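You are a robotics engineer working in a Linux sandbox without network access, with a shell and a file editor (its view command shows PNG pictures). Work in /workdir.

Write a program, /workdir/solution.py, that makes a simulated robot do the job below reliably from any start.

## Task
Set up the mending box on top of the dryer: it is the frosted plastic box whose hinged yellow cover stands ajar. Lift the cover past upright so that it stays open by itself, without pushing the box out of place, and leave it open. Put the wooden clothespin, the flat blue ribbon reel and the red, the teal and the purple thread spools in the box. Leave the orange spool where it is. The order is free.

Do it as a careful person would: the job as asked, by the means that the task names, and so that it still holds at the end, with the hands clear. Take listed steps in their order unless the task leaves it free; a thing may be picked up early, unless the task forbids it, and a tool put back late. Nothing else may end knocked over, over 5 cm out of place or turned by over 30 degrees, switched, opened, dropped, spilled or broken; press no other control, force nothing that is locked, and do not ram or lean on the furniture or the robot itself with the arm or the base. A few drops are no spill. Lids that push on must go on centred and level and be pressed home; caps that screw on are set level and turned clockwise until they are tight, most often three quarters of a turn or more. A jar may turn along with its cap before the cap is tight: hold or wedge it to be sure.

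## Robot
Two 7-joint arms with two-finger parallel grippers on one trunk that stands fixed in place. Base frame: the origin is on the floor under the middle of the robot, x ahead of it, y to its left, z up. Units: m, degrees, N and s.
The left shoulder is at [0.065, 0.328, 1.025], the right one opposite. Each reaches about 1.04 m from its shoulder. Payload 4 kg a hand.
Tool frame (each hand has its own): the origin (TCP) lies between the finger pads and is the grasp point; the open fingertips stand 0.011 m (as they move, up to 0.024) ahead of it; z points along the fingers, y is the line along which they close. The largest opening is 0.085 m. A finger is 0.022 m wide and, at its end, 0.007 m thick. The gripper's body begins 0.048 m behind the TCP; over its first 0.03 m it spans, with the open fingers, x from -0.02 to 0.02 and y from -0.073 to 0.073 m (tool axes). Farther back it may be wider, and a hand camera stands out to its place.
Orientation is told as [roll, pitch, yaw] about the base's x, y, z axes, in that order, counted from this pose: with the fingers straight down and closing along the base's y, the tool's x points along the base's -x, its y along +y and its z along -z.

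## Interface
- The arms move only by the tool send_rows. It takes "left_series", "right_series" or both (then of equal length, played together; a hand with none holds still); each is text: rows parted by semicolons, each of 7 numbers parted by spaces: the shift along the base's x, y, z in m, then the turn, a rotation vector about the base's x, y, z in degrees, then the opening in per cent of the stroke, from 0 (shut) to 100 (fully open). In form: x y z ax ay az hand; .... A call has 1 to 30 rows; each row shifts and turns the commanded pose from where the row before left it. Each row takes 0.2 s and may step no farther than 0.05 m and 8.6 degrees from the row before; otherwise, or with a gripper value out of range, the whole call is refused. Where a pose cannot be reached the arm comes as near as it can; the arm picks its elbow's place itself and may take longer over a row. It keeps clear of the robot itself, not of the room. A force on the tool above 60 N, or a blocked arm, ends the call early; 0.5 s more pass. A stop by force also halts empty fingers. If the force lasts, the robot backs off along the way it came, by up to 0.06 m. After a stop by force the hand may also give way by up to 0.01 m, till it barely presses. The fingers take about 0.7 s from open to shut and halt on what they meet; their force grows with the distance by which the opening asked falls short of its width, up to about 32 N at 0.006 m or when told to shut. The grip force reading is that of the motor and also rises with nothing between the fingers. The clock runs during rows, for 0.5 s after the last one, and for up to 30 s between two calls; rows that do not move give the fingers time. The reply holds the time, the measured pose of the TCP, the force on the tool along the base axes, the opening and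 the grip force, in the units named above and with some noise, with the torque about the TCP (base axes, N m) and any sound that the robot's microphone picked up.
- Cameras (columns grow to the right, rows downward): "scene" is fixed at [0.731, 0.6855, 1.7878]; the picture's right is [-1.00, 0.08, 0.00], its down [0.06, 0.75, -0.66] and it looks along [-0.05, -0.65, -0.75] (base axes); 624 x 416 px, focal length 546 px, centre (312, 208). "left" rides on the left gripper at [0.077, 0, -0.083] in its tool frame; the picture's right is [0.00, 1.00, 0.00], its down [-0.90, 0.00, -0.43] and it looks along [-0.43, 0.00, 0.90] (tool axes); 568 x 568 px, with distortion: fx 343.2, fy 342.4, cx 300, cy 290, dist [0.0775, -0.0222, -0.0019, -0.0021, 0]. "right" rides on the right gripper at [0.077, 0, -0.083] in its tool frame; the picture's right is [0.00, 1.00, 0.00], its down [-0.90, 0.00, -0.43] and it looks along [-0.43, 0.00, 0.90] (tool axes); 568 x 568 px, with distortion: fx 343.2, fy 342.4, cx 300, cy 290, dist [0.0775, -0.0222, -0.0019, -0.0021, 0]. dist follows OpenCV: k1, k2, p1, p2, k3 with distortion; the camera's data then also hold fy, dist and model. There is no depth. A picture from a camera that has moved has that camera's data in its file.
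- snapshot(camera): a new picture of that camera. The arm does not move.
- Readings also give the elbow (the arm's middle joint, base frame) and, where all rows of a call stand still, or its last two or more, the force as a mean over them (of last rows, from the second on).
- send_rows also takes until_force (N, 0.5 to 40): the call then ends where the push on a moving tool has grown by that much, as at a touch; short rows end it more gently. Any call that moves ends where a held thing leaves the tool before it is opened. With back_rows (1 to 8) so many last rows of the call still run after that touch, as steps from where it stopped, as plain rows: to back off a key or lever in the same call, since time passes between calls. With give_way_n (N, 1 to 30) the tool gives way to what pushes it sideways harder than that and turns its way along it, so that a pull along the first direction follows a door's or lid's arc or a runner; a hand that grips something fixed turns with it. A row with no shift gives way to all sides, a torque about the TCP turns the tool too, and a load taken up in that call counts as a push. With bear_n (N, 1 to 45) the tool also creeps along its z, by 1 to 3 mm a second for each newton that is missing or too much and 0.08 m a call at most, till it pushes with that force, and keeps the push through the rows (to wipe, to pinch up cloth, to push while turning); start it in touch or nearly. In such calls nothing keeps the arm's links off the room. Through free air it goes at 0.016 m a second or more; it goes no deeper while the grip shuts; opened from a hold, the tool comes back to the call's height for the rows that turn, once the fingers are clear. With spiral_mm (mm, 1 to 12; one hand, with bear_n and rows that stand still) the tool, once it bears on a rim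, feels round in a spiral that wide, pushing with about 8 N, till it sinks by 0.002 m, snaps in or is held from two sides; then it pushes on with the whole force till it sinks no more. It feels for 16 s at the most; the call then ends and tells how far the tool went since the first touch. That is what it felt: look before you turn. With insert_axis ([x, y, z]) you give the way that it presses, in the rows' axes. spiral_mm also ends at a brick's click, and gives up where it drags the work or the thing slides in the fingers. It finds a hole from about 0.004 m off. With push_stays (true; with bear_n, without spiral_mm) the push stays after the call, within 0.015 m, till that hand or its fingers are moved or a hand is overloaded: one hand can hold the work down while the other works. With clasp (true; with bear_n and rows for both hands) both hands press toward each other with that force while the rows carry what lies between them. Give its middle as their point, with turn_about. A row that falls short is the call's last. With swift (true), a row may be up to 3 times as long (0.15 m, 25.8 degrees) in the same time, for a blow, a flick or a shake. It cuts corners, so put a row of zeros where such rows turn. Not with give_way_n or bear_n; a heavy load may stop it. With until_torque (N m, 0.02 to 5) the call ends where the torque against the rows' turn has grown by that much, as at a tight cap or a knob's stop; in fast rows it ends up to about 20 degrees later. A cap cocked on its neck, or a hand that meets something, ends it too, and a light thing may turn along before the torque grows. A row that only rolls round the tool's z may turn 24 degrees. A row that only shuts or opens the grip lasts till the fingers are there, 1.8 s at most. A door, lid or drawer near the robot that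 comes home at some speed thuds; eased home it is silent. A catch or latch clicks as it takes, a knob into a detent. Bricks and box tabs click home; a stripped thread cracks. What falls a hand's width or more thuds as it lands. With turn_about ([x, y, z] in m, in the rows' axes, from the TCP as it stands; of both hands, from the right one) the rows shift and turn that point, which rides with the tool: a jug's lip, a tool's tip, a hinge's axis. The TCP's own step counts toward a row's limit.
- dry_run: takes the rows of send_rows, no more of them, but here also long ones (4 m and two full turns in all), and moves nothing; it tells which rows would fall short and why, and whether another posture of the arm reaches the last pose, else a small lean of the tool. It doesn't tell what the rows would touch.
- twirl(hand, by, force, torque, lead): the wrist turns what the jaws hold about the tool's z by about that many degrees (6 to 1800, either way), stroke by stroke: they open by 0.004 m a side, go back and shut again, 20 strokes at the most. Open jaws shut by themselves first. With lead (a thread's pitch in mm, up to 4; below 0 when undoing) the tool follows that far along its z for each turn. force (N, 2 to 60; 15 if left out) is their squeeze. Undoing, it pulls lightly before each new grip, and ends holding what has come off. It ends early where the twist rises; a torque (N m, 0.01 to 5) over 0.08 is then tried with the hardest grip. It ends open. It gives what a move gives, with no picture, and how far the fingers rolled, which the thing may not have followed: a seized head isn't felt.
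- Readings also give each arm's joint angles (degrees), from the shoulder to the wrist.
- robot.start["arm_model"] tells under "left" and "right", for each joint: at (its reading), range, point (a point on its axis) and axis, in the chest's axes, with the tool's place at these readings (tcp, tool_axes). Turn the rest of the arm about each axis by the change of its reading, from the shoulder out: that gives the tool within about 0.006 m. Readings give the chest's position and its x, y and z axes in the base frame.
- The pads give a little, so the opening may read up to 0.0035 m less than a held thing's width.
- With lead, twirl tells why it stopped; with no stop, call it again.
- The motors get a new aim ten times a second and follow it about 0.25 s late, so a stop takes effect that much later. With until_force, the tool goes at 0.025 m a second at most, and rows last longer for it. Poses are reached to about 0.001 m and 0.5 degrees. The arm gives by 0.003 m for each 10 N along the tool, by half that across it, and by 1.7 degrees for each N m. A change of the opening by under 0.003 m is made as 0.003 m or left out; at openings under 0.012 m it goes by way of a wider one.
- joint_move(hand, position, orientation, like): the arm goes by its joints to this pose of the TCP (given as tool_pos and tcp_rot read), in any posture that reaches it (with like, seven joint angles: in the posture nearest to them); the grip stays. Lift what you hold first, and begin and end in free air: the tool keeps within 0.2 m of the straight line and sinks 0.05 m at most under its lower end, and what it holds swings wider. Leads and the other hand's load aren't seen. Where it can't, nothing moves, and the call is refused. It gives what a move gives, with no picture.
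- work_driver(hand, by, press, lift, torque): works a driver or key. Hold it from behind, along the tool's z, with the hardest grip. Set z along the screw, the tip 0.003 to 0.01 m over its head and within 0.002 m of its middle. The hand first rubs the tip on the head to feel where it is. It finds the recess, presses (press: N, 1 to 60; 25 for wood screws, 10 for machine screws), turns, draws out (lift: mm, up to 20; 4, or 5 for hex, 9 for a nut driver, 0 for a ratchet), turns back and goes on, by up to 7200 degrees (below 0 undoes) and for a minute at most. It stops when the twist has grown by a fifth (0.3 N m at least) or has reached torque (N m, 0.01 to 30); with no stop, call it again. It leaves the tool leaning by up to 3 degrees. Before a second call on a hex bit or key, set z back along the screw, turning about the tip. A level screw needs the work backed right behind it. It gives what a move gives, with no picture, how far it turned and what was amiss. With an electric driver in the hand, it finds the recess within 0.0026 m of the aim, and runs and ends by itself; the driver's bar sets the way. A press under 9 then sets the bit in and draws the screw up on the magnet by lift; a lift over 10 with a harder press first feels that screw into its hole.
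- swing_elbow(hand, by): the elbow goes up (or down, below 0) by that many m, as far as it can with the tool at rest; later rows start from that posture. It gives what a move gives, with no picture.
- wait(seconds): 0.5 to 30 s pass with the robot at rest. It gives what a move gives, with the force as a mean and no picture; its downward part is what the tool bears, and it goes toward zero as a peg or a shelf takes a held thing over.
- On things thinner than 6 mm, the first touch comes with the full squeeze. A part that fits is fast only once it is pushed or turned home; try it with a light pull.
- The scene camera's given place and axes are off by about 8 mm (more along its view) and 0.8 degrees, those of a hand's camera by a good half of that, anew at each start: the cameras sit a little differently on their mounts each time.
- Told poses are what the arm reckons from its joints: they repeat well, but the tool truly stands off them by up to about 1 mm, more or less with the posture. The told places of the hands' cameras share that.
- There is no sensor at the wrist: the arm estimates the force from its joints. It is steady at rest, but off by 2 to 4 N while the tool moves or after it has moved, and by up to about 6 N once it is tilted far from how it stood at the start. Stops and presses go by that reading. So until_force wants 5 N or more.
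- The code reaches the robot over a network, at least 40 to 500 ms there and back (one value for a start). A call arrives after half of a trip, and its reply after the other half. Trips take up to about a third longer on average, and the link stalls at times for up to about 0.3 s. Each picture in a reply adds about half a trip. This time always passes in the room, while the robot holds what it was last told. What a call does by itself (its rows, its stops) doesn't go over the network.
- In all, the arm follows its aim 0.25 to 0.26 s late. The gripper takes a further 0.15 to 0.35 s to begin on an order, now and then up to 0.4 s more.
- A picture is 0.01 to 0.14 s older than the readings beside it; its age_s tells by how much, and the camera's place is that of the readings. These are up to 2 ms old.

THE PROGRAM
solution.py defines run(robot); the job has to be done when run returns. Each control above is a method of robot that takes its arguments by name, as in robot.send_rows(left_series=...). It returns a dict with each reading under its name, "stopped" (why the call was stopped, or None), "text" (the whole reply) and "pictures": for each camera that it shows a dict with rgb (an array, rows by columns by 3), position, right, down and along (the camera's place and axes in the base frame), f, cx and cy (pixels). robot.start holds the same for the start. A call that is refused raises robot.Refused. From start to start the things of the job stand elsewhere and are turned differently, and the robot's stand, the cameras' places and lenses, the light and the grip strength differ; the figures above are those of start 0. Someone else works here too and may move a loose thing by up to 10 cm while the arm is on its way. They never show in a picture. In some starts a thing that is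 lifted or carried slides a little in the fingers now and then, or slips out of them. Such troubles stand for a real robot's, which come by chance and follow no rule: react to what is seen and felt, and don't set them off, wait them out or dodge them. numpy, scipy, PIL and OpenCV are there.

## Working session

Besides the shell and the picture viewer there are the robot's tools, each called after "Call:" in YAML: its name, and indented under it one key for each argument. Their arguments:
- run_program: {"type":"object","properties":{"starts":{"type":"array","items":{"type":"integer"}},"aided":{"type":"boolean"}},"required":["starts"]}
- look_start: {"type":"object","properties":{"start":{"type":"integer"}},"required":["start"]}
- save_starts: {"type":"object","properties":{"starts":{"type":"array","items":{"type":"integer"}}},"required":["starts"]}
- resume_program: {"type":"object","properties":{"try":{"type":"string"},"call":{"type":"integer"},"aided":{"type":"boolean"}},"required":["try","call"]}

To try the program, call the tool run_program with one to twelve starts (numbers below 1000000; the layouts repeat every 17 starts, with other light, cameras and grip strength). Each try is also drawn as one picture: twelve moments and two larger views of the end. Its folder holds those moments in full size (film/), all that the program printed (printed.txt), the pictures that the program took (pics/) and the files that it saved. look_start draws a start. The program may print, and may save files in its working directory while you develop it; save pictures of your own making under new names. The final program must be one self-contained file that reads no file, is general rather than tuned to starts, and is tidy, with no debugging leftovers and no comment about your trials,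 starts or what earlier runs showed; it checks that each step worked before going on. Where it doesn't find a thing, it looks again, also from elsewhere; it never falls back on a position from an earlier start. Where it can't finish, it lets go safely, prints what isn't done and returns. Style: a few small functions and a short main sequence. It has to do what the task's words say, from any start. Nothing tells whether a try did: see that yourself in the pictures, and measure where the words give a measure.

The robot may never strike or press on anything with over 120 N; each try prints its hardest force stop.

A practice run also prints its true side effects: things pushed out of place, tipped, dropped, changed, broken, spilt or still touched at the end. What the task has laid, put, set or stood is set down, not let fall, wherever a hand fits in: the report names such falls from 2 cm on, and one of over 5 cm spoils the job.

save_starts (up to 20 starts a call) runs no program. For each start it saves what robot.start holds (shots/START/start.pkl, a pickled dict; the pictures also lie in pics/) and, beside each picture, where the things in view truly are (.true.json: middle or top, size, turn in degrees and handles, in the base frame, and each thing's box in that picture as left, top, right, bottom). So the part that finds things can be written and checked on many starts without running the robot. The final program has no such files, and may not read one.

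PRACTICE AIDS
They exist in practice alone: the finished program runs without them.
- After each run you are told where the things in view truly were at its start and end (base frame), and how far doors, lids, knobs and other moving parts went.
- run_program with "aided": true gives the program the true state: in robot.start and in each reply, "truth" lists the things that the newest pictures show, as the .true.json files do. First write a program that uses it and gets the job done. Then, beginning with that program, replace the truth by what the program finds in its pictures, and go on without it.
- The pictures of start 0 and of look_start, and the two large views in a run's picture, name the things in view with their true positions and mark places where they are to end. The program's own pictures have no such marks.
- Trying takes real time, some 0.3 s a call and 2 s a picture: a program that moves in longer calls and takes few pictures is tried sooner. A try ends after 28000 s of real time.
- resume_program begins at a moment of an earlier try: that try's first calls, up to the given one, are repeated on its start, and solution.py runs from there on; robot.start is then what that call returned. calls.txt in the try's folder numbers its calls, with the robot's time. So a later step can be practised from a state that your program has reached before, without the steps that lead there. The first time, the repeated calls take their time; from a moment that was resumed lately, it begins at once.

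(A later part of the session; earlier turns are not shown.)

```bash
cd /workdir/dev; ls -la; cat build.sh; wc -l p*.py; cat p1_shapes.py
```

```text
total 8728
drwxr-xr-x 3 agent agent    4096 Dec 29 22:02 .
drwxr-xr-x 7 agent agent    4096 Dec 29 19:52 ..
-rw-r--r-- 1 agent agent    1395 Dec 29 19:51 base.py
-rwxr-xr-x 1 agent agent     349 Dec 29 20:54 build.sh
-rw-r--r-- 1 agent agent    2928 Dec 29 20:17 cal.py
-rw-r--r-- 1 agent agent     196 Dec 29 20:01 cal0.pkl
-rw-r--r-- 1 agent agent     497 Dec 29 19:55 cam.py
-rw-r--r-- 1 agent agent    4554 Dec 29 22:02 dbg.py
-rw-r--r-- 1 agent agent    1108 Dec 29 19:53 e1.py
-rw-r--r-- 1 agent agent    1492 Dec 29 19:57 e2.py
-rw-r--r-- 1 agent agent    2276 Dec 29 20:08 e3.py
-rw-r--r-- 1 agent agent    1012 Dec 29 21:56 e4.py
-rw-r--r-- 1 agent agent     205 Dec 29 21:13 ed.py
-rw-r--r-- 1 agent agent    3969 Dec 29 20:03 geo.py
-rw-r--r-- 1 agent agent    1885 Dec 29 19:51 kin.py
-rw-r--r-- 1 agent agent     657 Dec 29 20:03 lay.py
-rw-r--r-- 1 agent agent 1855689 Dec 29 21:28 m0.png
-rw-r--r-- 1 agent agent 2323478 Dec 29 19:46 m1.png
-rw-r--r-- 1 agent agent 1796946 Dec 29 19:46 m2.png
-rw-r--r-- 1 agent agent     943 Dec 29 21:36 map.py
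-rw-r--r-- 1 agent agent    1563 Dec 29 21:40 map2.py
-rw-r--r-- 1 agent agent    1085 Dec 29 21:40 map3.py
-rw-r--r-- 1 agent agent    1386 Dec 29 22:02 nudge_unused.py
drwxr-xr-x 2 agent agent    4096 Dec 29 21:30 old1
-rw-r--r-- 1 agent agent    9027 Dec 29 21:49 p1_shapes.py
-rw-r--r-- 1 agent agent    7770 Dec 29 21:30 p2_sight.py
-rw-r--r-- 1 agent agent    6086 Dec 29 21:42 p3_find.py
-rw-r--r-- 1 agent agent   11131 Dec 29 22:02 p4_plan.py
-rw-r--r-- 1 agent agent   10802 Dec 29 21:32 p5_act.py
-rw-r--r-- 1 agent agent   13295 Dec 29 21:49 p6_job.py
-rw-r--r-- 1 agent agent    2928 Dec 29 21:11 replay.py
-rw-r--r-- 1 agent agent     481 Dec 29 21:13 rl.py
-rw-r--r-- 1 agent agent     500 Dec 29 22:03 s1.txt
-rw-r--r-- 1 agent agent     516 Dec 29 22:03 s2.txt
-rw-r--r-- 1 agent agent    2677 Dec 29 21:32 sim.py
-rw-r--r-- 1 agent agent   56701 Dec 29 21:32 sol.py
-rw-r--r-- 1 agent agent    1026 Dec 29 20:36 t.py
-rw-r--r-- 1 agent agent     592 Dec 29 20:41 t1.py
-rw-r--r-- 1 agent agent    1468 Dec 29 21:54 t10.py
-rw-r--r-- 1 agent agent     456 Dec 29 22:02 t11.py
-rw-r--r-- 1 agent agent     543 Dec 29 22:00 t12.py
-rw-r--r-- 1 agent agent    1566 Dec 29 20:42 t2.py
-rw-r--r-- 1 agent agent    1163 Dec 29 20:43 t3.py
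-rw-r--r-- 1 agent agent     646 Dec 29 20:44 t4.py
-rw-r--r-- 1 agent agent    1493 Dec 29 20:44 t5.py
-rw-r--r-- 1 agent agent     989 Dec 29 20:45 t6.py
-rw-r--r-- 1 agent agent    1395 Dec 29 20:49 t7.py
-rw-r--r-- 1 agent agent     486 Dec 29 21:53 t8.py
-rw-r--r-- 1 agent agent    1435 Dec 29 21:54 t9.py
-rw-r--r-- 1 agent agent 1923379 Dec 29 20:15 z.png
-rw-r--r-- 1 agent agent  727522 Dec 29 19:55 z2.png
#!/bin/bash
# build.sh [final]
cd /workdir/dev; cat p1_shapes.py p2_sight.py p3_find.py p4_plan.py p5_act.py p6_job.py > sol.py
if [ "$1" = final ]; then cp sol.py ../solution.py; else cat sol.py dbg.py > ../solution.py; fi
python3 -m pyflakes sol.py 2>/dev/null; python3 -c "import ast;ast.parse(open('/workdir/solution.py').read())"; wc -l sol.py
  190 p1_shapes.py
  165 p2_sight.py
  123 p3_find.py
  213 p4_plan.py
  221 p5_act.py
  304 p6_job.py
 1216 total
"""Open the mending box on the dryer and put the sewing things into it."""
from collections import namedtuple
from functools import lru_cache

import cv2
import numpy as np
from scipy.ndimage import map_coordinates, maximum_filter1d
from scipy.optimize import differential_evolution, least_squares
from scipy.spatial import ConvexHull
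from scipy.spatial.transform import Rotation, Slerp

UP = np.array([0.0, 0.0, 1.0])
TOP = 0.98                  # height of the dryer's top
BOX_HALF = (0.06, 0.08, 0.045)
BOX_WALL = 0.003
HINGE = np.array([0.062, 0.0, 0.094])
OPEN_ANGLE, STAYS_OPEN = 119, 105
REEL_SEAT = 0.03             # how far from its middle the reel bears a thing
STROKE = 0.085
TOOL_LENGTH = 0.3095        # from the wrist to the grasp point
REACH = 0.734               # from the shoulder to the wrist
HAND_DOWN = np.diag([-1.0, 1.0, -1.0])
CAMERA_PLACE, CAMERA_AIM = np.array([0.077, 0.0, -0.083]), np.array([-0.43, 0.0, 0.903])
SPOOLS = ['red spool', 'teal spool', 'purple spool']
WANTED = ['ribbon reel', 'clothespin'] + SPOOLS
EVERYTHING = ['orange spool'] + SPOOLS + ['ribbon reel', 'clothespin']
LOOKOUTS = [(0.03, -0.18), (0, 0), (0, 0.18), (-0.14, 0), (0.18, 0), (0.2, -0.28), (-0.12, -0.28), (0.2, 0.2),
            (-0.14, 0.2)]   # places to look at for a missing thing, relative to the box
RANDOM = np.random.default_rng(0)

Grasp = namedtuple('Grasp', 'cost plan arm opening tilt')


# ---------------------------------------------------------------- shapes

def turn(axes, *angles):
    """Rotation matrices for successive turns (degrees) about a body's own axes."""
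    angles = np.stack(np.broadcast_arrays(*angles), -1)
    turns = Rotation.from_euler(axes, angles.reshape(-1, len(axes)), degrees=True)
    return turns.as_matrix().reshape(angles.shape[:-1] + (3, 3))


def norm(vectors):
    return np.sqrt((vectors * vectors).sum(-1))


def bearing(vector):
    return np.degrees(np.arctan2(vector[..., 1], vector[..., 0]))


class Solid:
    """A block whose edges along z are rounded, up to a cylinder; with a wall, it is hollow and open on top."""

    def __init__(self, centre, half, radius=0.0, colour=None, axes=np.eye(3), wall=0.0):
        self.centre, self.half, self.axes = np.array(centre, float), np.array(half, float), axes
        self.radius, self.colour, self.wall = radius, colour, wall

    def moved(self, position, rotation):
        return Solid(position + rotation @ self.centre, self.half, self.radius, self.colour,
                     rotation @ self.axes, self.wall)

    def local(self, points):
        return (points - self.centre) @ self.axes

    def distance(self, points):
        """Signed distance of the points from the surface."""
        x, y, z = np.moveaxis(self.local(points), -1, 0)
        side = corner_distance(abs(x) - self.half[0] + self.radius,
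                               abs(y) - self.half[1] + self.radius) - self.radius
        outer = corner_distance(side, abs(z) - self.half[2])
        return np.maximum(outer, np.minimum(-side, z + self.half[2]) - self.wall) if self.wall else outer

    def corners(self):
        """Points along the lower edge, followed by those along the upper edge."""
        return self.centre + edge_points(*self.half, self.radius) @ self.axes.T

    def balls(self, radius, spacing):
        """Balls (x, y, z, radius) that line the surface from within."""
        radius = min(radius, self.half.min())
        lines = [np.linspace(-h, h, int(np.ceil(2 * h / spacing - 0.01)) + 1) for h in self.half - radius]
        grid = np.stack(np.meshgrid(*lines), -1).reshape(-1, 3)
        grid = grid[(abs(grid) > self.half - radius - 1e-6).any(1)]
        if self.radius:
            grid[:, :2] *= np.minimum(1, (self.radius - radius) / (norm(grid[:, :2]) + 1e-9))[:, None]
        return np.c_[self.centre + grid @ self.axes.T, np.full(len(grid), radius)]

    def may_hide(self, eye, other):
        """False where a plane has this solid behind it, and both the eye and the other solid in front."""
        front = np.vstack([eye, 0.3 * other.centre + 0.7 * other.corners()])
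        normals = np.c_[self.axes, -self.axes, other.axes, -other.axes, (other.centre - self.centre) * [1, 1, 0]]
        return not ((front @ normals).min(0) > (self.corners() @ normals).max(0)).any()


def corner_distance(a, b):
    outside = np.sqrt(np.maximum(a, 0) ** 2 + np.maximum(b, 0) ** 2)
    return outside + np.minimum(np.maximum(a, b), 0)


@lru_cache(None)
def edge_points(x, y, z, radius):
    count = 24 if radius else 4
    angles = (np.arange(count) + 0.5) * 2 * np.pi / count
    ring = np.c_[np.cos(angles), np.sin(angles)]
    ring = np.sign(ring) * [x - radius, y - radius] + radius * ring
    return np.vstack([np.c_[ring, np.full(count, level)] for level in (-z, z)])


def disc(radius, half_height, level=0.0, colour=None):
    return Solid((0, 0, level), (radius, radius, half_height), radius, colour)


def block(x, y, z, radius=0.0):
    spans = np.array([x, y, z])
    return Solid(spans.mean(1), (spans[:, 1] - spans[:, 0]) / 2, radius)


class Box:
    """The mending box: x runs from its front to its hinge, and the cover stands at `angle`."""

    def __init__(self, x, y, yaw, angle):
        self.values, self.yaw, self.angle = np.array([x, y, yaw, angle]), yaw, angle
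        self.position, self.rotation = np.array([x, y, TOP]), turn('Z', yaw)
        self.hinge = self.position + self.rotation @ HINGE
        self.body = Solid(BOX_HALF[2] * UP, BOX_HALF, 0.012).moved(self.position, self.rotation)
        self.shell = Solid(BOX_HALF[2] * UP, BOX_HALF, 0.012, wall=BOX_WALL).moved(self.position, self.rotation)
        self.mouth = Solid(2 * BOX_HALF[2] * UP, (0.056, 0.076, 0.0), 0.01).moved(self.position, self.rotation)
        plate = block((-0.1226, -0.0014), (-0.0818, 0.0818), (-0.0026, 0.002))
        tab = block((-0.1372, -0.1226), (-0.018, 0.018), (-0.0016, 0.0))
        self.cover = [part.moved(self.hinge, turn('ZY', yaw, angle)) for part in (plate, tab)]
        self.solids = [self.body] + self.cover

    def holds(self, point):
        return bool((abs(self.body.local(point)) < self.body.half).all())


class Thing:
    """A loose thing with its axis along z: coloured parts for the cameras, one hull for the planner."""

    def __init__(self, name, position=np.zeros(3), rotation=np.eye(3), lying=False):
        self.name, self.position, self.rotation, self.lying = name, position, rotation, lying
        if name == 'clothespin':
            self.colour = 'wood'
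            shape = Solid((0, 0, 0), (0.0065, 0.0045, 0.036), colour='wood')
            parts = [shape]
        elif name == 'ribbon reel':
            self.colour = 'blue'
            shape = disc(0.035, 0.01, colour='blue')
            parts = [shape]
        else:
            self.colour = name.split()[0]
            shape = disc(0.015, 0.022)
            parts = [disc(0.013, 0.019, 0, self.colour), disc(0.015, 0.0015, 0.0205, 'wood'),
                     disc(0.015, 0.0015, -0.0205, 'wood')]
        self.hull = shape.moved(position, rotation)
        self.parts = [part.moved(position, rotation) for part in parts]
        self.round, self.width = shape.radius > 0, 2 * shape.half[1]

    def moved(self, position, rotation):
        return Thing(self.name, position + rotation @ self.position, rotation @ self.rotation, self.lying)


def finger_tip(opening):
    """How far the fingertips stand ahead of the grasp point."""
    return np.sqrt(0.0575 ** 2 - (opening / 2 - 0.0055) ** 2) - 0.033


def finger(opening, side):
    """The pad and the links of one finger in the tool frame."""
    y, tip = opening / 2, finger_tip(opening)
    swing = np.arcsin(0.037 / 0.0575) - np.arcsin((y - 0.0055) / 0.0575)
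    root = np.array([0, 0.0306, -0.0835])
    crank = root + turn('X', np.degrees(swing)) @ [0, 0.0315, -0.0038]
    inner, outer = np.array([0, y + 0.0077, tip - 0.0445]), np.array([0, y + 0.0257, tip - 0.051])
    parts = [block((-0.011, 0.011), (y, y + 0.007), (tip - 0.0375, tip)),
             block((-0.008, 0.008), (y + 0.005, y + 0.012), (tip - 0.04, tip - 0.006))]
    for a, b, width in ((inner, outer, 0.0135), (outer, crank, 0.0135), (crank, root, 0.008),
                        (np.array([0, 0.0132, -0.0775]), inner, 0.0195)):
        axes = turn('X', np.degrees(np.arctan2(a[1] - b[1], b[2] - a[2])))
        parts.append(Solid((a + b) / 2, (width, 0.006, norm(b - a) / 2 + 0.005), axes=axes))
    return [part.moved(np.zeros(3), turn('Z', 90 - 90 * side)) for part in parts]


def hand_solids(opening):
    body = [block((-0.02, 0.02), (-0.025, 0.025), (-0.104, -0.05)),
            block((-0.016, 0.016), (-0.042, 0.042), (-0.104, -0.075)),
            block((-0.056, 0.038), (-0.018, 0.018), (-0.122, -0.083)),
            block((0.04, 0.101), (-0.013, 0.013), (-0.12, -0.083)),
            block((0.04, 0.08), (-0.048, 0.048), (-0.175, -0.137)),
            disc(0.039, 0.024, -0.126), disc(0.047, 0.105, -0.255)]
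    return finger(opening, 1) + finger(opening, -1) + body
```

```bash
cd /workdir/dev; cat p2_sight.py p3_find.py
```

```text
# ---------------------------------------------------------------- sight

HUES = {'red': (-2, 13, 0.28), 'orange': (20, 8, 0.3), 'teal': (187, 22, 0.17), 'blue': (223, 16, 0.42),
        'purple': (277, 32, 0.11), 'wood': (38, 12, 0.16), 'yellow': (44, 10, 0.44)}   # hue, spread, saturation


def ramp(values, width):
    return np.clip(0.5 + values / width, 0, 1)


def white_gains(rgb):
    """Channel gains that make the many nearly grey pixels of a picture neutral."""
    pixels = rgb[::4, ::4].reshape(-1, 3).astype(float)
    pixels = pixels[(pixels.min(1) > 45) & (pixels.max(1) < 245)]
    tints = pixels / pixels.mean(1, keepdims=True)
    tint = np.ones(3)
    for _ in range(6):
        off = norm(tints - tint)
        tint = np.median(tints[off <= np.median(off)], axis=0)
    return (1 / tint).astype(np.float32)


def colour_maps(rgb):
    """For each colour, how well every pixel fits it, from 0 to 1."""
    hue, saturation, value = cv2.split(cv2.cvtColor(rgb, cv2.COLOR_RGB2HSV))
    maps = {name: ramp(spread - abs((hue - centre + 180) % 360 - 180), 6) * ramp(saturation - least, 0.3 * least)
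            * ramp(value - 35, 20) for name, (centre, spread, least) in HUES.items()}
    # The glossy top mirrors the cover and the cupboards in the hue of wood, but darker.
    bright = ramp(value - min(1.05 * np.median(value), 140), 20)
    maps['shaded wood'] = np.maximum(maps['wood'] * (1 - bright), value < 45)
    maps['wood'] *= bright * ramp(0.48 - saturation, 0.06)
    return maps


class Picture:
    """An undistorted picture with its colour maps and its camera's pose."""

    def __init__(self, data, camera, gains, mounts, hand=()):
        self.camera, self.mounts, self.hand = camera, mounts, list(hand)
        self.told = np.array(data['position']), np.array([data['right'], data['down'], data['along']]).T
        self.focal = np.array([data['f'], data.get('fy', data['f'])])
        self.middle = np.array([data['cx'], data['cy']], float)
        lens = np.vstack([np.c_[np.diag(self.focal), self.middle], UP]), np.array(data.get('dist', [0.0] * 5))
        rgb = data['rgb'].astype(np.float32)
        self.rgb = cv2.undistort(rgb * gains, *lens)
        self.filled = cv2.undistort(np.ones(rgb.shape[:2], np.float32), *lens) > 0.999
        self.maps = colour_maps(self.rgb)
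        self.mount(mounts[camera])

    def mount(self, error):
        """Correct the told pose by the shift (m) and turn (rad) of the camera on its mount."""
        self.eye = self.told[0] + self.told[1] @ error[:3]
        self.axes = self.told[1] @ Rotation.from_rotvec(error[3:]).as_matrix()

    def project(self, points):
        seen = (points - self.eye) @ self.axes
        return seen[..., :2] / np.maximum(seen[..., 2:], 0.01) * self.focal + self.middle

    def on_level(self, pixel, height):
        ray = self.axes @ np.r_[(pixel - self.middle) / self.focal, 1]
        return self.eye + ray * (height - self.eye[2]) / min(ray[2], -1e-6)

    def polygon(self, points):
        return cv2.convexHull(self.project(points).astype(np.float32))[:, 0]

    def cover_mask(self, solids, margin):
        mask = np.zeros(self.filled.shape, np.uint8)
        for corners in (solid.corners() for solid in solids):
            if ((corners - self.eye) @ self.axes[:, 2]).min() > 0.01:
                fill(mask, self.polygon(corners), 1)
        return cv2.dilate(mask, np.ones((2 * margin + 1,) * 2, np.uint8)) > 0


def fill(canvas, polygon, value):
    cv2.fillConvexPoly(canvas, np.round(polygon * 8).astype(np.int32), value, cv2.LINE_8, 3)


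def blobs(mask):
    """The larger connected patches of a mask as arrays of pixels, the largest first."""
    _, labels, stats, _ = cv2.connectedComponentsWithStats(mask.astype(np.uint8))
    order = 1 + np.argsort(-stats[1:, cv2.CC_STAT_AREA])[:12]
    return [np.argwhere(labels == k)[:, ::-1] for k in order if stats[k, cv2.CC_STAT_AREA] >= 8]


def cover_outline(picture):
    """Sub-pixel points on the free edge of the largest bright yellow patch."""
    red, green, blue = cv2.split(picture.rgb)
    yellow = np.minimum(red, 1.25 * green) - blue
    strong = cv2.blur(yellow * picture.maps['yellow'], (5, 5)).max()
    mask = (picture.maps['yellow'] + picture.maps['wood'] > 0.5) & (yellow > max(0.5 * strong, 40))
    contours = cv2.findContours(mask.astype(np.uint8), cv2.RETR_EXTERNAL, cv2.CHAIN_APPROX_NONE)[0]
    if not contours:
        return np.zeros((0, 2))
    points = max(contours, key=cv2.contourArea)[:, 0].astype(float)
    along = np.roll(points, -3, 0) - np.roll(points, 3, 0)
    across = along[:, ::-1] * [-1, 1] / (norm(along)[:, None] + 1e-9)
    offsets = np.linspace(-3, 3, 25)
    samples = points[:, None] + offsets[:, None] * across[:, None]
    slope = np.diff(map_coordinates(yellow, samples.T[::-1], order=1, mode='nearest').T) ** 2
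    shift = slope @ (offsets[1:] + offsets[:-1]) / 2 / (slope.sum(1) + 1e-9)
    free = picture.filled & ~picture.cover_mask(picture.hand, 6)
    free = cv2.erode(free.astype(np.uint8), np.ones((7, 7), np.uint8), borderValue=0) > 0
    keep = free[points[:, 1].astype(int), points[:, 0].astype(int)]
    return (points + shift[:, None] * across)[keep][::3]


def outline_misfit(picture, points, box):
    """Signed distances (pixels) of outline points from the edge of the box's cover."""
    distances = []
    for part in box.cover:
        polygon = picture.polygon(part.corners()).astype(float)
        edges = np.roll(polygon, -1, 0) - polygon
        outward = edges[:, ::-1] * [1, -1] / (norm(edges)[:, None] + 1e-9)
        distances.append((points @ outward.T - (polygon * outward).sum(1)).max(1))
    return np.minimum(*distances)


def fit_box(pictures, guess, calibrate=False):
    """The box that fits the cover's outlines, and the share of the outlines that it explains.

    When calibrating, the cameras' mount errors are fitted along with it.
    """
    outlines = [cover_outline(picture) for picture in pictures]
    if sum(map(len, outlines)) < 25:
        return guess, 0.0
    mounts = pictures[0].mounts
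    cameras = sorted({picture.camera for picture in pictures}) if calibrate else []
    scale = np.r_[0.004, 0.004, 2, 4, np.tile([0.003, 0.003, 0.005, 0.006, 0.006, 0.006], len(cameras))]

    def misfits(x):
        values = x * scale
        mounts.update(zip(cameras, values[4:].reshape(-1, 6)))
        box = Box(*(guess.values + values[:4]))
        for picture in pictures:
            picture.mount(mounts[picture.camera])
        return np.concatenate([outline_misfit(*pair, box) for pair in zip(pictures, outlines)])

    def residuals(x, tolerance):
        off = misfits(x) / tolerance
        return np.r_[np.sign(off) * np.sqrt(np.log1p(off ** 2)) * 0.5, 0.05 * x[:4], x[4:]]

    x = np.zeros(len(scale))
    for tolerance in (10, 3, 0.7):
        x = least_squares(residuals, x, jacobian(residuals), args=(tolerance,), max_nfev=25, xtol=1e-4, ftol=1e-4).x
    return Box(*(guess.values + (x * scale)[:4])), np.mean(abs(misfits(x)) < 1.5)


def jacobian(function):
    def slopes(x, *args):
        here = function(x, *args)
        return np.array([(function(x + 0.01 * step, *args) - here) / 0.01 for step in np.eye(len(x))]).T
    return slopes


def find_box(picture):
    """The box in a picture that shows its whole cover, with no guess to go by."""
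    outline = cover_outline(picture)
    if len(outline) < 25:
        return None, 0.0
    x, y, _ = picture.on_level(outline.mean(0), TOP + 0.125)
    guesses = [Box(x, y, yaw, angle) for yaw in range(-180, 180, 15) for angle in (15, 30, 60, 90, 120)]
    guesses.sort(key=lambda box: np.mean(abs(outline_misfit(picture, outline, box))))
    return max((fit_box([picture], guess) for guess in guesses[:6]), key=lambda fit: fit[1])


class Evidence:
    """What one picture says for and against poses of a thing near a first guess."""

    def __init__(self, picture, guess, box, others):
        inside = box.holds(guess.position)
        solids = (box.cover if inside else box.solids) + [part for other in others for part in other.parts]
        hiding = [solid for solid in solids if solid.may_hide(picture.eye, guess.hull) or solid.colour == guess.colour]
        clear = picture.filled & ~picture.cover_mask(picture.hand + hiding, 2)
        if inside:
            clear &= picture.cover_mask([box.mouth], 0)
        self.picture, self.clear = picture, clear

    def count(self, thing):
        """For each part: pixels of the right colour, pixels in view, and pixels in all."""
        picture, counts = self.picture, np.zeros((len(thing.parts), 3))
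        polygons = [picture.polygon(part.corners()) for part in thing.parts]
        points = np.vstack(polygons)
        low, high = np.clip([points.min(0), points.max(0) + 2], 0, self.clear.shape[::-1]).astype(int)
        if (high <= low).any() or (thing.position - picture.eye) @ picture.axes[:, 2] < 0.05:
            return counts
        window = np.s_[low[1]:high[1], low[0]:high[0]]
        labels = np.zeros(high[::-1] - low[::-1], np.uint8)
        for k in paint_order(thing, picture.eye):
            fill(labels, polygons[k] - low, k + 1)
        framed = min(1.0, np.prod(high - low) / np.prod(np.ptp(points, axis=0) + 1))
        for k, part in enumerate(thing.parts):
            own = labels == k + 1
            seen = own & self.clear[window]
            counts[k] = picture.maps[part.colour][window][seen].sum(), seen.sum(), own.sum() / framed
        return counts

    def score(self, thing):
        right, seen, _ = self.count(thing).sum(0)
        return 2 * right - seen

    def judge(self, thing, expected):
        """How well the visible pixels fit (0 to 1), and how much of the thing is in view.

        A thing has to show its own colour, unless it is expected there and that colour is out of sight.
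        """
        counts = self.count(thing)
        right, seen, whole = counts.sum(0)
        credit = 0.25 * seen * expected
        own_colour = (counts[0, 0] + credit) / (counts[0, 1] + credit + 8)
        near, far = (self.picture.cover_mask([thing.hull], margin) for margin in (2, 6))
        around = self.picture.maps[thing.colour][far & ~near & self.clear]
        spill = max(0.0, around.sum() / (around.size + 1) - 0.25)
        return min(right / (seen + 8), own_colour + 0.2) - spill, seen / (whole + 1)

    def refine(self, make, values, steps):
        """The best thing made from values near the given ones, by a compass search."""
        values, best = np.array(values, float), self.score(make(*values))
        for size in (1, 0.4, 0.15, 0.06):
            for _ in range(8):
                before = best
                for step in np.vstack([np.diag(steps), -np.diag(steps)]) * size:
                    score = self.score(make(*(values + step)))
                    if score > best:
                        values, best = values + step, score
                if best == before:
                    break
        return make(*values)


def paint_order(thing, eye):
    return sorted(range(len(thing.parts)), key=lambda k: -norm(thing.parts[k].centre - eye))


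def resting(name, x, y, yaw, level, lying):
    """A thing standing, or lying on its side, on a surface at the given height."""
    rotation = turn('ZY', yaw, 90 * lying)
    half = Thing(name).hull.half
    return Thing(name, np.array([x, y, level + half[0 if lying else 2]]), rotation, lying)


def support_height(points, box, others):
    """The height of what things above these points would rest on."""
    level = TOP + BOX_WALL * (abs(box.body.local(points))[..., :2] < BOX_HALF[:2]).all(-1)
    for reel in others:
        if reel.name == 'ribbon reel' and not reel.lying:
            above = norm(points[..., :2] - reel.position[:2]) < REEL_SEAT
            level = np.where(above, reel.position[2] + reel.hull.half[2], level)
    return level


def settle(picture, guess, box, others, expected=False):
    """The resting pose near a guess that fits the picture best, with its fit and share in view."""
    evidence = Evidence(picture, guess, box, others)
    level = support_height(guess.position, box, others)
    x, y, _ = guess.position

    def fit(lying):
        def make(x, y, yaw=0.0):
            return resting(guess.name, x, y, yaw, level, lying)
        if lying:
            yaw = max(range(0, 180, 12), key=lambda yaw: evidence.score(make(x, y, yaw)))
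            thing = evidence.refine(make, [x, y, yaw], [0.008, 0.008, 10])
        else:
            thing = evidence.refine(make, [x, y], [0.008, 0.008])
        return thing, *evidence.judge(thing, expected)

    fits = [fit(guess.lying)]
    if guess.round and fits[0][1] < (0.5 if guess.name == 'ribbon reel' else 0.75):
        fits += [toppled for toppled in [fit(not guess.lying)] if toppled[1] > 0.72]
    return max(fits, key=lambda fit: evidence.score(fit[0]))


def search(picture, name, box, others):
    """The best fit of a thing to any patch of its colour on the top or in the box."""
    model, fits = Thing(name), []
    height = model.hull.half[2 if model.round else 0]
    same = [part for other in others for part in other.parts if part.colour == model.colour]
    mask = (picture.maps[model.colour] > 0.5) & ~picture.cover_mask(picture.hand + same, 2)
    for pixels in blobs(mask):
        point = picture.on_level(pixels.mean(0), TOP + height)
        across = np.ptp(pixels, axis=0).max() * norm(point - picture.eye) / picture.focal[0]
        if norm(point - box.position) < 0.55 and 0.01 < across < 0.13 and len(fits) < 5:
            level = support_height(point, box, others)
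            x, y, _ = picture.on_level(pixels.mean(0), level + height)
            fits.append(settle(picture, resting(name, x, y, 0, level, not model.round), box, others))
    return max(fits, key=lambda fit: (fit[1] - 0.5) * fit[2], default=(None, 0.0, 0.0))
```

```bash
cd /workdir/dev; cat p4_plan.py p5_act.py
```

```text
# ---------------------------------------------------------------- planning

def tool_rotation(azimuth, tilt, lean=0.0):
    """Fingers tilted from straight down towards the azimuth, camera on top, leaning sideways."""
    return turn('ZXY', azimuth, lean, -np.asarray(tilt)) * [1, -1, -1]


def apply(rotations, vectors):
    return (rotations @ vectors[..., None])[..., 0]


def wrist_reach(shoulder, positions, rotations):
    return norm(positions - TOOL_LENGTH * rotations[..., 2] - shoulder)


def within_reach(shoulder, positions, rotations):
    """The rotations, each leant just as far as the arm needs to reach its position."""
    way = positions - shoulder
    far = norm(way)
    allowed = np.arccos(np.clip((far ** 2 + TOOL_LENGTH ** 2 - REACH ** 2) / (2 * far * TOOL_LENGTH), -1, 1))
    axis = np.cross(rotations[..., 2], way)
    excess = np.maximum(np.arctan2(norm(axis), (rotations[..., 2] * way).sum(-1)) - allowed, 0)
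    return Rotation.from_rotvec(axis * (excess / (norm(axis) + 1e-9))[..., None]).as_matrix() @ rotations


@lru_cache(None)
def hand_balls(opening):
    fingers, body = hand_solids(opening)[:12], hand_solids(opening)[12:]
    balls = [solid.balls(0.0025, 0.006) for solid in fingers[0::6]]
    balls += [solid.balls(0.006, 0.009) for k, solid in enumerate(fingers) if k % 6]
    balls += [solid.balls(0.047 if solid.radius else 0.007, 0.018) for solid in body]
    return np.vstack(balls)


def clearance(balls, positions, rotations, solids):
    """For each tool pose, the least distance (up to 0.03) from balls on the tool to the solids."""
    points = (balls[:, :3] @ rotations.swapaxes(-1, -2) + positions[:, None]).reshape(-1, 3)
    radii, squares = np.tile(balls[:, 3], len(positions)), (points * points) @ np.ones(3)
    gaps = np.full(len(points), 0.03)
    for solid in solids:
        bound = norm(solid.half) + 0.03 + radii
        near = np.flatnonzero(squares - points @ (2 * solid.centre) < bound * bound - solid.centre @ solid.centre)
        gaps[near] = np.minimum(gaps[near], solid.distance(points[near]) - radii[near])
    return gaps.reshape(len(positions), -1).min(1)


def lowest(balls, rotations):
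    """How far the balls reach down from the grasp point."""
    return (balls[:, 3] - rotations[:, 2] @ balls[:, :3].T).max(1)


def short_of(value, wanted, unit):
    return (np.maximum(wanted - value, 0) / unit) ** 2


def crowding(gap):
    """Cost of a clearance: slight above 6 mm, 1 at about 2.5 mm."""
    return short_of(gap, 0.02, 0.04) + short_of(gap, 0.006, 0.004)


def strain(shoulder, positions, rotations):
    reach = wrist_reach(shoulder, positions, rotations)
    return np.maximum(reach - REACH, 0) / 0.0005 + short_of(reach, 0.36, 0.02)


def way_out(shoulder, positions, rotations, slant, rise):
    """Poses of a retreat that first slants back against the fingers' way and ends higher by `rise`."""
    back = -rotations[..., 2] * [1, 1, 0]
    direction = UP * np.cos(np.radians(slant))[:, None] + back * (np.sin(np.radians(slant)) / norm(back))[:, None]
    places = [positions + direction * share * rise for share in (0, 0.15, 0.35, 0.6, 0.85)]
    places.append(places[-1] * [1, 1, 0] + (positions + rise * UP) * UP)
    return [(place, within_reach(shoulder, place, rotations)) for place in places]


def way_clearance(balls, way, solids):
    positions, rotations = (np.concatenate(column) for column in zip(*way))
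    return clearance(balls, positions, rotations, solids).reshape(len(way), -1).min(0)


class Plan:
    """The cheapest of a family of ways for an arm, or the cheapest near the values of an earlier plan.

    Its `way` leads from the goal out to free air.
    """

    def __init__(self, evaluate, bounds, near=None):
        def cost(x):
            return evaluate(*x)[0] + (0 if near is None else 4 * norm((x.T - near) / (high - low)) ** 2)

        low, high = np.array(bounds, float).T
        if near is None:
            crowd = RANDOM.uniform(low, high, (600, len(low)))
            crowd = crowd[np.argsort(cost(crowd.T))[:60]]
        else:
            crowd = np.vstack([near, near + RANDOM.normal(0, 0.04, (39, len(low))) * (high - low)])
        self.values = differential_evolution(cost, bounds, init=crowd, maxiter=50, atol=0.005, rng=RANDOM,
                                             mutation=(0.4, 0.9), recombination=0.9, strategy='randtobest1bin',
                                             polish=False, vectorized=True, updating='deferred').x
        costs, gaps, way = evaluate(*self.values[:, None])
        self.cost, self.gap = costs[0], gaps[0]
        self.way = [(positions[0], rotations[0]) for positions, rotations in way]


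def plan_grasp(shoulder, thing, solids, opening, wanted_tilt=None, near=None):
    """A grasp across the thing's axis; with a wanted tilt, one that suits setting it into the box."""
    axis, tip = thing.rotation[:, 2], finger_tip(thing.width)
    axis = axis * (1 if thing.lying else np.sign(axis[2]))
    end = thing.hull.half[2] - 0.002
    span = (-0.7 * end, 0.7 * end) if thing.lying else (0, end)
    spread, closed = hand_balls(opening), hand_balls(thing.width)
    pads = closed[closed[:, 2] > tip - 0.006]

    def evaluate(azimuth, tilt, lean, slant, along, pad_x, pad_z):
        rotations = tool_rotation(azimuth, tilt, lean)
        contact = thing.position + along[:, None] * axis + (0 if thing.round else 0.004) * UP
        positions = contact - apply(rotations, np.c_[pad_x, 0 * pad_x, tip - pad_z])
        way = way_out(shoulder, positions, rotations, slant, 0.085)
        gap = np.minimum(way_clearance(spread, way, solids), clearance(pads, positions, rotations, solids))
        own_gap = way_clearance(spread, way[:3], [thing.hull])
        height = positions[:, 2] - lowest(np.vstack([spread, pads]), rotations) - TOP
        skew = np.degrees(np.arcsin(abs(rotations[:, :, 1] @ axis)))
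        cost = (crowding(gap) + 0.5 * short_of(own_gap, 0.007, 0.005) + short_of(own_gap, 0.002, 0.002)
                + short_of(height, 0.0035, 0.001) + strain(shoulder, positions, rotations)
                + short_of(np.minimum(0.011 - abs(pad_x), pad_z), 0.008, 0.005)
                + (skew / 35) ** 2 + (lean / 45) ** 2 + short_of(tilt, 25, 20) + (tilt / 200) ** 2
                + ((azimuth - ahead) / 200) ** 2 + ((slant - tilt / 2) / 200) ** 2
                + 0.3 * ((along - (0 if thing.lying else end)) / 0.025) ** 2 + 0.1 * (pad_z / 0.02) ** 2)
        if wanted_tilt is not None:
            cost += ((tilt - wanted_tilt) / (25 if thing.lying else 12)) ** 2
        return cost, gap, way

    ahead = bearing(thing.position - shoulder)
    return Plan(evaluate, [(ahead - 85, ahead + 85), (10, 86), (-75, 75), (0, 85), span,
                           (-0.009, 0.009), (0.002, 0.016)], near)


def in_fingers(thing, position, rotation):
    """The thing in the tool frame, once the closing pads have centred it and squared it up."""
    axis = rotation.T @ thing.rotation[:, 2] * [1, 0, 1]
    axis /= norm(axis)
    return Thing(thing.name, rotation.T @ (thing.position - position) * [1, 0, 1],
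                 turn('Y', np.degrees(np.arctan2(axis[0], axis[2]))), thing.lying)


def release_opening(opening):
    return round(min(opening + 0.009, STROKE), 3)


def plan_setting(shoulder, held, opening, solids, frame, area, level_at, preference, near=None):
    """A way to set a held thing down within an area of a frame, on the surface given by level_at."""
    hand = np.vstack([hand_balls(release_opening(opening)), hand_balls(round(opening, 3))[:112]])
    load = held.hull.balls(0.004, 0.008)
    origin, axes = frame

    def evaluate(x, y, azimuth, tilt, lean, slant, fall):
        rotations = tool_rotation(azimuth, tilt, lean)
        spots = origin + np.c_[x, y, 0 * x] @ axes.T
        positions = spots - apply(rotations, held.position)
        level = level_at(spots)
        positions[:, 2] = level + fall + lowest(load, rotations)
        way = way_out(shoulder, positions, rotations, slant, 0.115)
        raised = [(positions + 0.007 * UP, rotations)] + way[1:]
        gap = np.minimum(way_clearance(hand, way, solids), way_clearance(load, raised, solids))
        height = positions[:, 2] - lowest(hand, rotations) - level
        axis = rotations @ held.rotation[:, 2]
        slope = np.degrees(np.arcsin(np.clip(abs(axis[:, 2]), 0, 1)))
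        askew = slope if held.lying else 90 - slope
        cost = (crowding(gap + 0.001) + short_of(height, 0.003, 0.001) + strain(shoulder, positions, rotations)
                + fall / 0.03 + (fall / 0.02) ** 2 + (askew / (40 if held.lying else 16)) ** 2 + (lean / 60) ** 2
                + ((azimuth - ahead) / 200) ** 2 + (slant / 200) ** 2 + preference(spots, axis))
        return cost, gap, way

    ahead = bearing(origin - shoulder)
    return Plan(evaluate, [*area, (ahead - 60, ahead + 60), (10, 86), (-60, 60), (0, 50), (0, 0.04)], near)


def plan_view(shoulder, balls, solids, point, swing, tilt, lean, distance):
    """A free pose near the wanted one from which the hand's camera looks at a point."""
    def evaluate(azimuth, tilts, leans, distances):
        rotations = tool_rotation(azimuth, tilts, leans)
        positions = point - apply(rotations, CAMERA_PLACE + distances[:, None] * CAMERA_AIM)
        gap = clearance(balls, positions, rotations, solids)
        cost = (short_of(gap, 0.03, 0.003) + strain(shoulder, positions, rotations) + ((tilts - tilt) / 20) ** 2
                + ((azimuth - ahead - swing) / 20) ** 2 + ((leans - lean) / 20) ** 2 + ((distances - distance) / 0.06) ** 2)
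        return cost, gap, [(positions, rotations)]

    ahead = bearing(point - shoulder)
    return Plan(evaluate, [(ahead - 70, ahead + 70), (20, 88), (-45, 45), (0.15, 0.7)])


def plan_route(shoulder, balls, solids, bounds, start, goal):
    """Poses from start to goal that pass over the solids as low as they can, if need be in a bow."""
    rotations = Rotation.from_matrix([start[1], goal[1]])
    count = 2 + int(norm(goal[0] - start[0]) / 0.03 + (rotations[1] * rotations[0].inv()).magnitude() / 0.3)
    shares, lifts = np.linspace(0, 1, count)[:, None], np.arange(0, 0.26, 0.015)
    rotations = Slerp([0, 1], rotations)(shares[:, 0]).as_matrix()
    inward = (shoulder - (start[0] + goal[0]) / 2) * [1, 1, 0]
    routes = []
    for bow in (0, 0.07, 0.14):
        line = start[0] + shares * (goal[0] - start[0]) + bow * np.sin(np.pi * shares) * inward / norm(inward)
        needed = np.zeros(count)
        for lift in lifts:
            places = line + lift * UP
            blocked = clearance(balls, places, within_reach(shoulder, places, rotations), solids) < 0.018
            needed[blocked] = lift + lifts[1]
        places = line + maximum_filter1d(needed, 3)[:, None] * UP
        leant = within_reach(shoulder, places, rotations)
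        cost = (needed.max() + bow / 3 + short_of(clearance(balls, places, leant, bounds).min(), 0.025, 0.02)
                + strain(shoulder, places, leant).max() / 50)
        routes.append((cost, list(zip(places, leant)) + [goal]))
    return min(routes, key=lambda route: route[0])[1]


# ---------------------------------------------------------------- the robot and its workplace

class Trouble(Exception):
    """A step did not work out as planned."""


class Arm:
    def __init__(self, robot, side):
        self.robot, self.side = robot, side
        sign = 1 if side == 'left' else -1
        self.shoulder = np.array([0.06, 0.33 * sign, 1.025])
        self.rest = np.array([0.42, 0.36 * sign, 1.25]), tool_rotation(0, 30)
        self.keep_out = Solid((0.2, -0.6 * sign, 1), (0.36, 0.4, 1))   # where the other arm rests
        self.asked, self.load = STROKE, None
        self.read(robot.start)

    def read(self, reply):
        angles = Rotation.from_euler('xyz', reply[f'{self.side}_tcp_rot'], degrees=True)
        self.position, self.rotation = np.array(reply[f'{self.side}_tool_pos']), angles.as_matrix() @ HAND_DOWN
        self.opening = float(np.clip(reply[f'{self.side}_opening'], 0, STROKE))
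        self.joints = np.array(reply[f'{self.side}_joint angles'])
        return reply.get('stopped')

    def rows(self, poses, step, angle):
        """Rows that lead through the poses, none of them longer than the given step and angle."""
        rows, position, rotation = [], self.position, self.rotation
        for goal, facing in poses:
            shift, spin = goal - position, Rotation.from_matrix(facing @ rotation.T).as_rotvec(degrees=True)
            count = 1 + int(max(norm(shift) / step, norm(spin) / angle))
            row = [*shift / count, *spin / count, 100 * self.asked / STROKE]
            rows += [' '.join(f'{value:.5f}' for value in row)] * count
            position, rotation = goal, facing
        return rows

    def send(self, rows, **options):
        for first in range(0, len(rows), 30):
            series = {f'{self.side}_series': ';'.join(rows[first:first + 30])}
            stopped = self.read(self.robot.send_rows(**series, **options))
            if stopped:
                return stopped
        return None

    def reaches(self, poses):
        rows = self.rows(poses[::-1 - len(poses) // 30][::-1], 4, 360)
        return 'fall short' not in self.robot.dry_run(**{f'{self.side}_series': ';'.join(rows)})['text']

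    def follow(self, poses, step=0.048, **options):
        """Move through the poses and tell why the robot stopped early, if it did."""
        stopped = self.send(self.rows(poses, step, 8), **options)
        if self.load and stopped:
            self.read(self.robot.wait(seconds=1))
        if self.load and self.opening < 0.6 * self.load.width:
            self.load = None
        return stopped

    def move(self, poses, step=0.048):
        """Move through free air, making sure that the hand arrives, and with its load."""
        load, stopped = self.load, self.follow(poses, step)
        if load and not self.load:
            raise Trouble(f'the {load.name} slipped out of the fingers')
        if stopped or norm(self.position - poses[-1][0]) > 0.008:
            raise Trouble(f'the {self.side} hand did not arrive ({stopped})')

    def descend(self, way):
        """Go down a way till its end or till a touch, and tell how much of it is left."""
        self.follow(way[::-1], 0.02, until_force=8)
        return norm(self.position - way[0][0])

    def retreat(self, way):
        self.move([pose for pose in way[:-1] if pose[0][2] > self.position[2] + 0.003] + way[-1:], 0.02)

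    def set_opening(self, opening):
        self.asked = opening
        self.send([f'0 0 0 0 0 0 {100 * opening / STROKE:.2f}'])

    def wound_up(self):
        return (abs(self.joints[::2]) > [100, 65, 90, 120]).any()

    def unwind(self):
        """Rest in the posture, elbow up and camera on top, from which the arm reaches over the dryer."""
        angles = Rotation.from_matrix(self.rest[1] @ HAND_DOWN).as_euler('xyz', degrees=True)
        self.read(self.robot.joint_move(hand=self.side, position=self.rest[0].tolist(),
                                        orientation=angles.tolist(), like=[0, -10, 0, 90, 0, 70, 0]))

    def balls(self):
        balls = [hand_balls(round(opening, 3)) for opening in (self.opening, self.asked)]
        return np.vstack([balls[0], self.load.hull.balls(0.004, 0.008) if self.load else balls[1]])

    def solids(self):
        return [solid.moved(self.position, self.rotation) for solid in hand_solids(self.opening)]

    def carried(self):
        return [self.load.moved(self.position, self.rotation)] if self.load else []


class Workplace:
    """The arms, and what their cameras and the scene camera have shown of the box and the things."""

    def __init__(self, robot):
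        self.robot, self.left, self.right = robot, Arm(robot, 'left'), Arm(robot, 'right')
        self.gains = {camera: white_gains(data['rgb']) for camera, data in robot.start['pictures'].items()}
        self.mounts = {camera: np.zeros(6) for camera in self.gains}
        self.arms, self.box, self.cupboard, self.known_top = [self.left, self.right], None, None, None
        self.things, self.sharpness = {}, {}

    def picture(self, arm=None):
        camera = arm.side if arm else 'scene'
        data = self.robot.snapshot(camera=camera)['pictures'][camera]
        arms = [arm] if arm else [self.left, self.right]
        hand = [solid for arm in arms for solid in arm.solids() + [thing.hull for thing in arm.carried()]]
        return Picture(data, camera, self.gains[camera], self.mounts, hand)

    def others(self, name=None):
        return [thing for thing in self.things.values() if thing.name != name]

    def obstacles(self, name=None, box=None):
        return (box or self.box).solids + [thing.hull for thing in self.others(name)]

    def bounds(self, arm):
        return [self.cupboard, arm.keep_out]

    def loaded_arm(self):
        return next((arm for arm in self.arms if arm.load), None)

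    def in_box(self, name):
        return name in self.things and self.box.holds(self.things[name].position)

    def set_box(self, box):
        """Take a new pose of the box; what is in it has come along."""
        rotation = box.rotation @ self.box.rotation.T
        for name in filter(self.in_box, list(self.things)):
            self.things[name] = self.things[name].moved(box.position - rotation @ self.box.position, rotation)
        self.box = box

    def track_box(self, picture):
        """Fit the box anew if the picture shows that its cover is not where it was."""
        expected = picture.cover_mask(self.box.cover, 0) & picture.filled & ~picture.cover_mask(picture.hand, 6)
        pixel = norm(self.box.cover[0].centre - picture.eye) / picture.focal[0]
        if expected.sum() * pixel ** 2 < 0.002:
            return
        outline = cover_outline(picture)
        if len(outline) and np.percentile(abs(outline_misfit(picture, outline, self.box)), 65) < 1 + 0.0015 / pixel:
            return
        pictures = [picture, self.picture()]
        box, share = fit_box(pictures, self.box)
        if share < 0.7:
            box, share = fit_box(pictures, find_box(pictures[1])[0] or self.box)
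        if share >= 0.7:
            self.set_box(box)

    def track(self, picture, name):
        """Bring one thing up to date from a picture, forgetting it if it is plainly gone."""
        known, others = self.things.get(name), self.others(name)
        thing, fit, share, gone = None, 0.0, 0.0, False
        if known:
            old_fit, old_share = Evidence(picture, known, self.box, others).judge(known, True)
            if old_share < 0.35:
                return
            gone = old_fit < 0.3 and old_share > 0.6
            thing, fit, share = settle(picture, known, self.box, others, True)
        if fit < 0.58:
            thing, fit, share = search(picture, name, self.box, others)
        if fit >= 0.58 and share >= 0.35 and (fit > 0.75 or self.box.holds(thing.position) or not self.in_box(name)):
            sharpness = share ** 2 * picture.focal[0] / norm(thing.position - picture.eye)
            if not known or gone or sharpness > 0.5 * self.sharpness[name] or (share > 0.7 and fit > old_fit + 0.15):
                self.things[name], self.sharpness[name] = thing, sharpness
        elif gone and not self.in_box(name):
            del self.things[name]

    def study(self, picture):
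        held = [arm.load.name for arm in self.arms if arm.load]
        for name in EVERYTHING:
            if name not in held:
                self.track(picture, name)

    def look(self, arm=None):
        picture = self.picture(arm)
        if arm and arm.load:
            self.track_load(picture, arm)
        if arm:
            self.track_box(picture)
        self.study(picture)

    def track_load(self, picture, arm):
        """Follow a held thing that has slid or swung between the pads."""
        def make(x, y, z, pitch):
            slid = Thing(load.name, load.position + [x, y, z], turn('Y', pitch) @ load.rotation, load.lying)
            return slid.moved(arm.position, arm.rotation)
        load, picture.hand = arm.load, arm.solids()
        evidence = Evidence(picture, make(0, 0, 0, 0), self.box, [])
        evidence.clear &= picture.maps['shaded wood'] < 0.3
        unmoved = evidence.refine(lambda y: make(0, y, 0, 0), [0], [0.001])
        found = evidence.refine(make, [0, 0, 0, 0], [0.004, 0.001, 0.004, 8])
        if evidence.judge(found, True)[0] > 0.6 and 0.85 * evidence.score(found) > evidence.score(unmoved):
            arm.load = found.moved(-arm.rotation.T @ arm.position, arm.rotation.T)
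            arm.load = arm.load.moved(arm.load.position * [0, -1, 0], np.eye(3))
        picture.hand.append(arm.carried()[0].hull)

    def route(self, arm, goal):
        unseen = block((-2, 2), (-2, 2), (TOP - 1, TOP + 0.04))
        return plan_route(arm.shoulder, arm.balls(), self.obstacles() + [unseen], self.bounds(arm),
                          (arm.position, arm.rotation), goal)

    def park(self, arm):
        if norm(arm.position - arm.rest[0]) > 0.01:
            if arm.follow(self.route(arm, arm.rest)):
                raise Trouble(f'the {arm.side} hand was stopped on its way back')
            arm.unwind()

    def travel(self, arm, way):
        """Bring a hand to the free end of a way, in a posture in which it can go down that way."""
        self.park(self.right if arm is self.left else self.left)
        if (arm.wound_up() and not arm.load) or not arm.reaches(self.route(arm, way[-1]) + way[::-1]):
            self.park(arm)
        arm.move(self.route(arm, way[-1]))

    def aim_camera(self, arm, point, swing=0, tilt=45, lean=0, distance=0.28):
        solids = self.obstacles() + self.bounds(arm) + [block((-2, 2), (-2, 2), (TOP - 1, TOP + 0.05))]
        self.travel(arm, plan_view(arm.shoulder, arm.balls(), solids, point, swing, tilt, lean, distance).way)
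```

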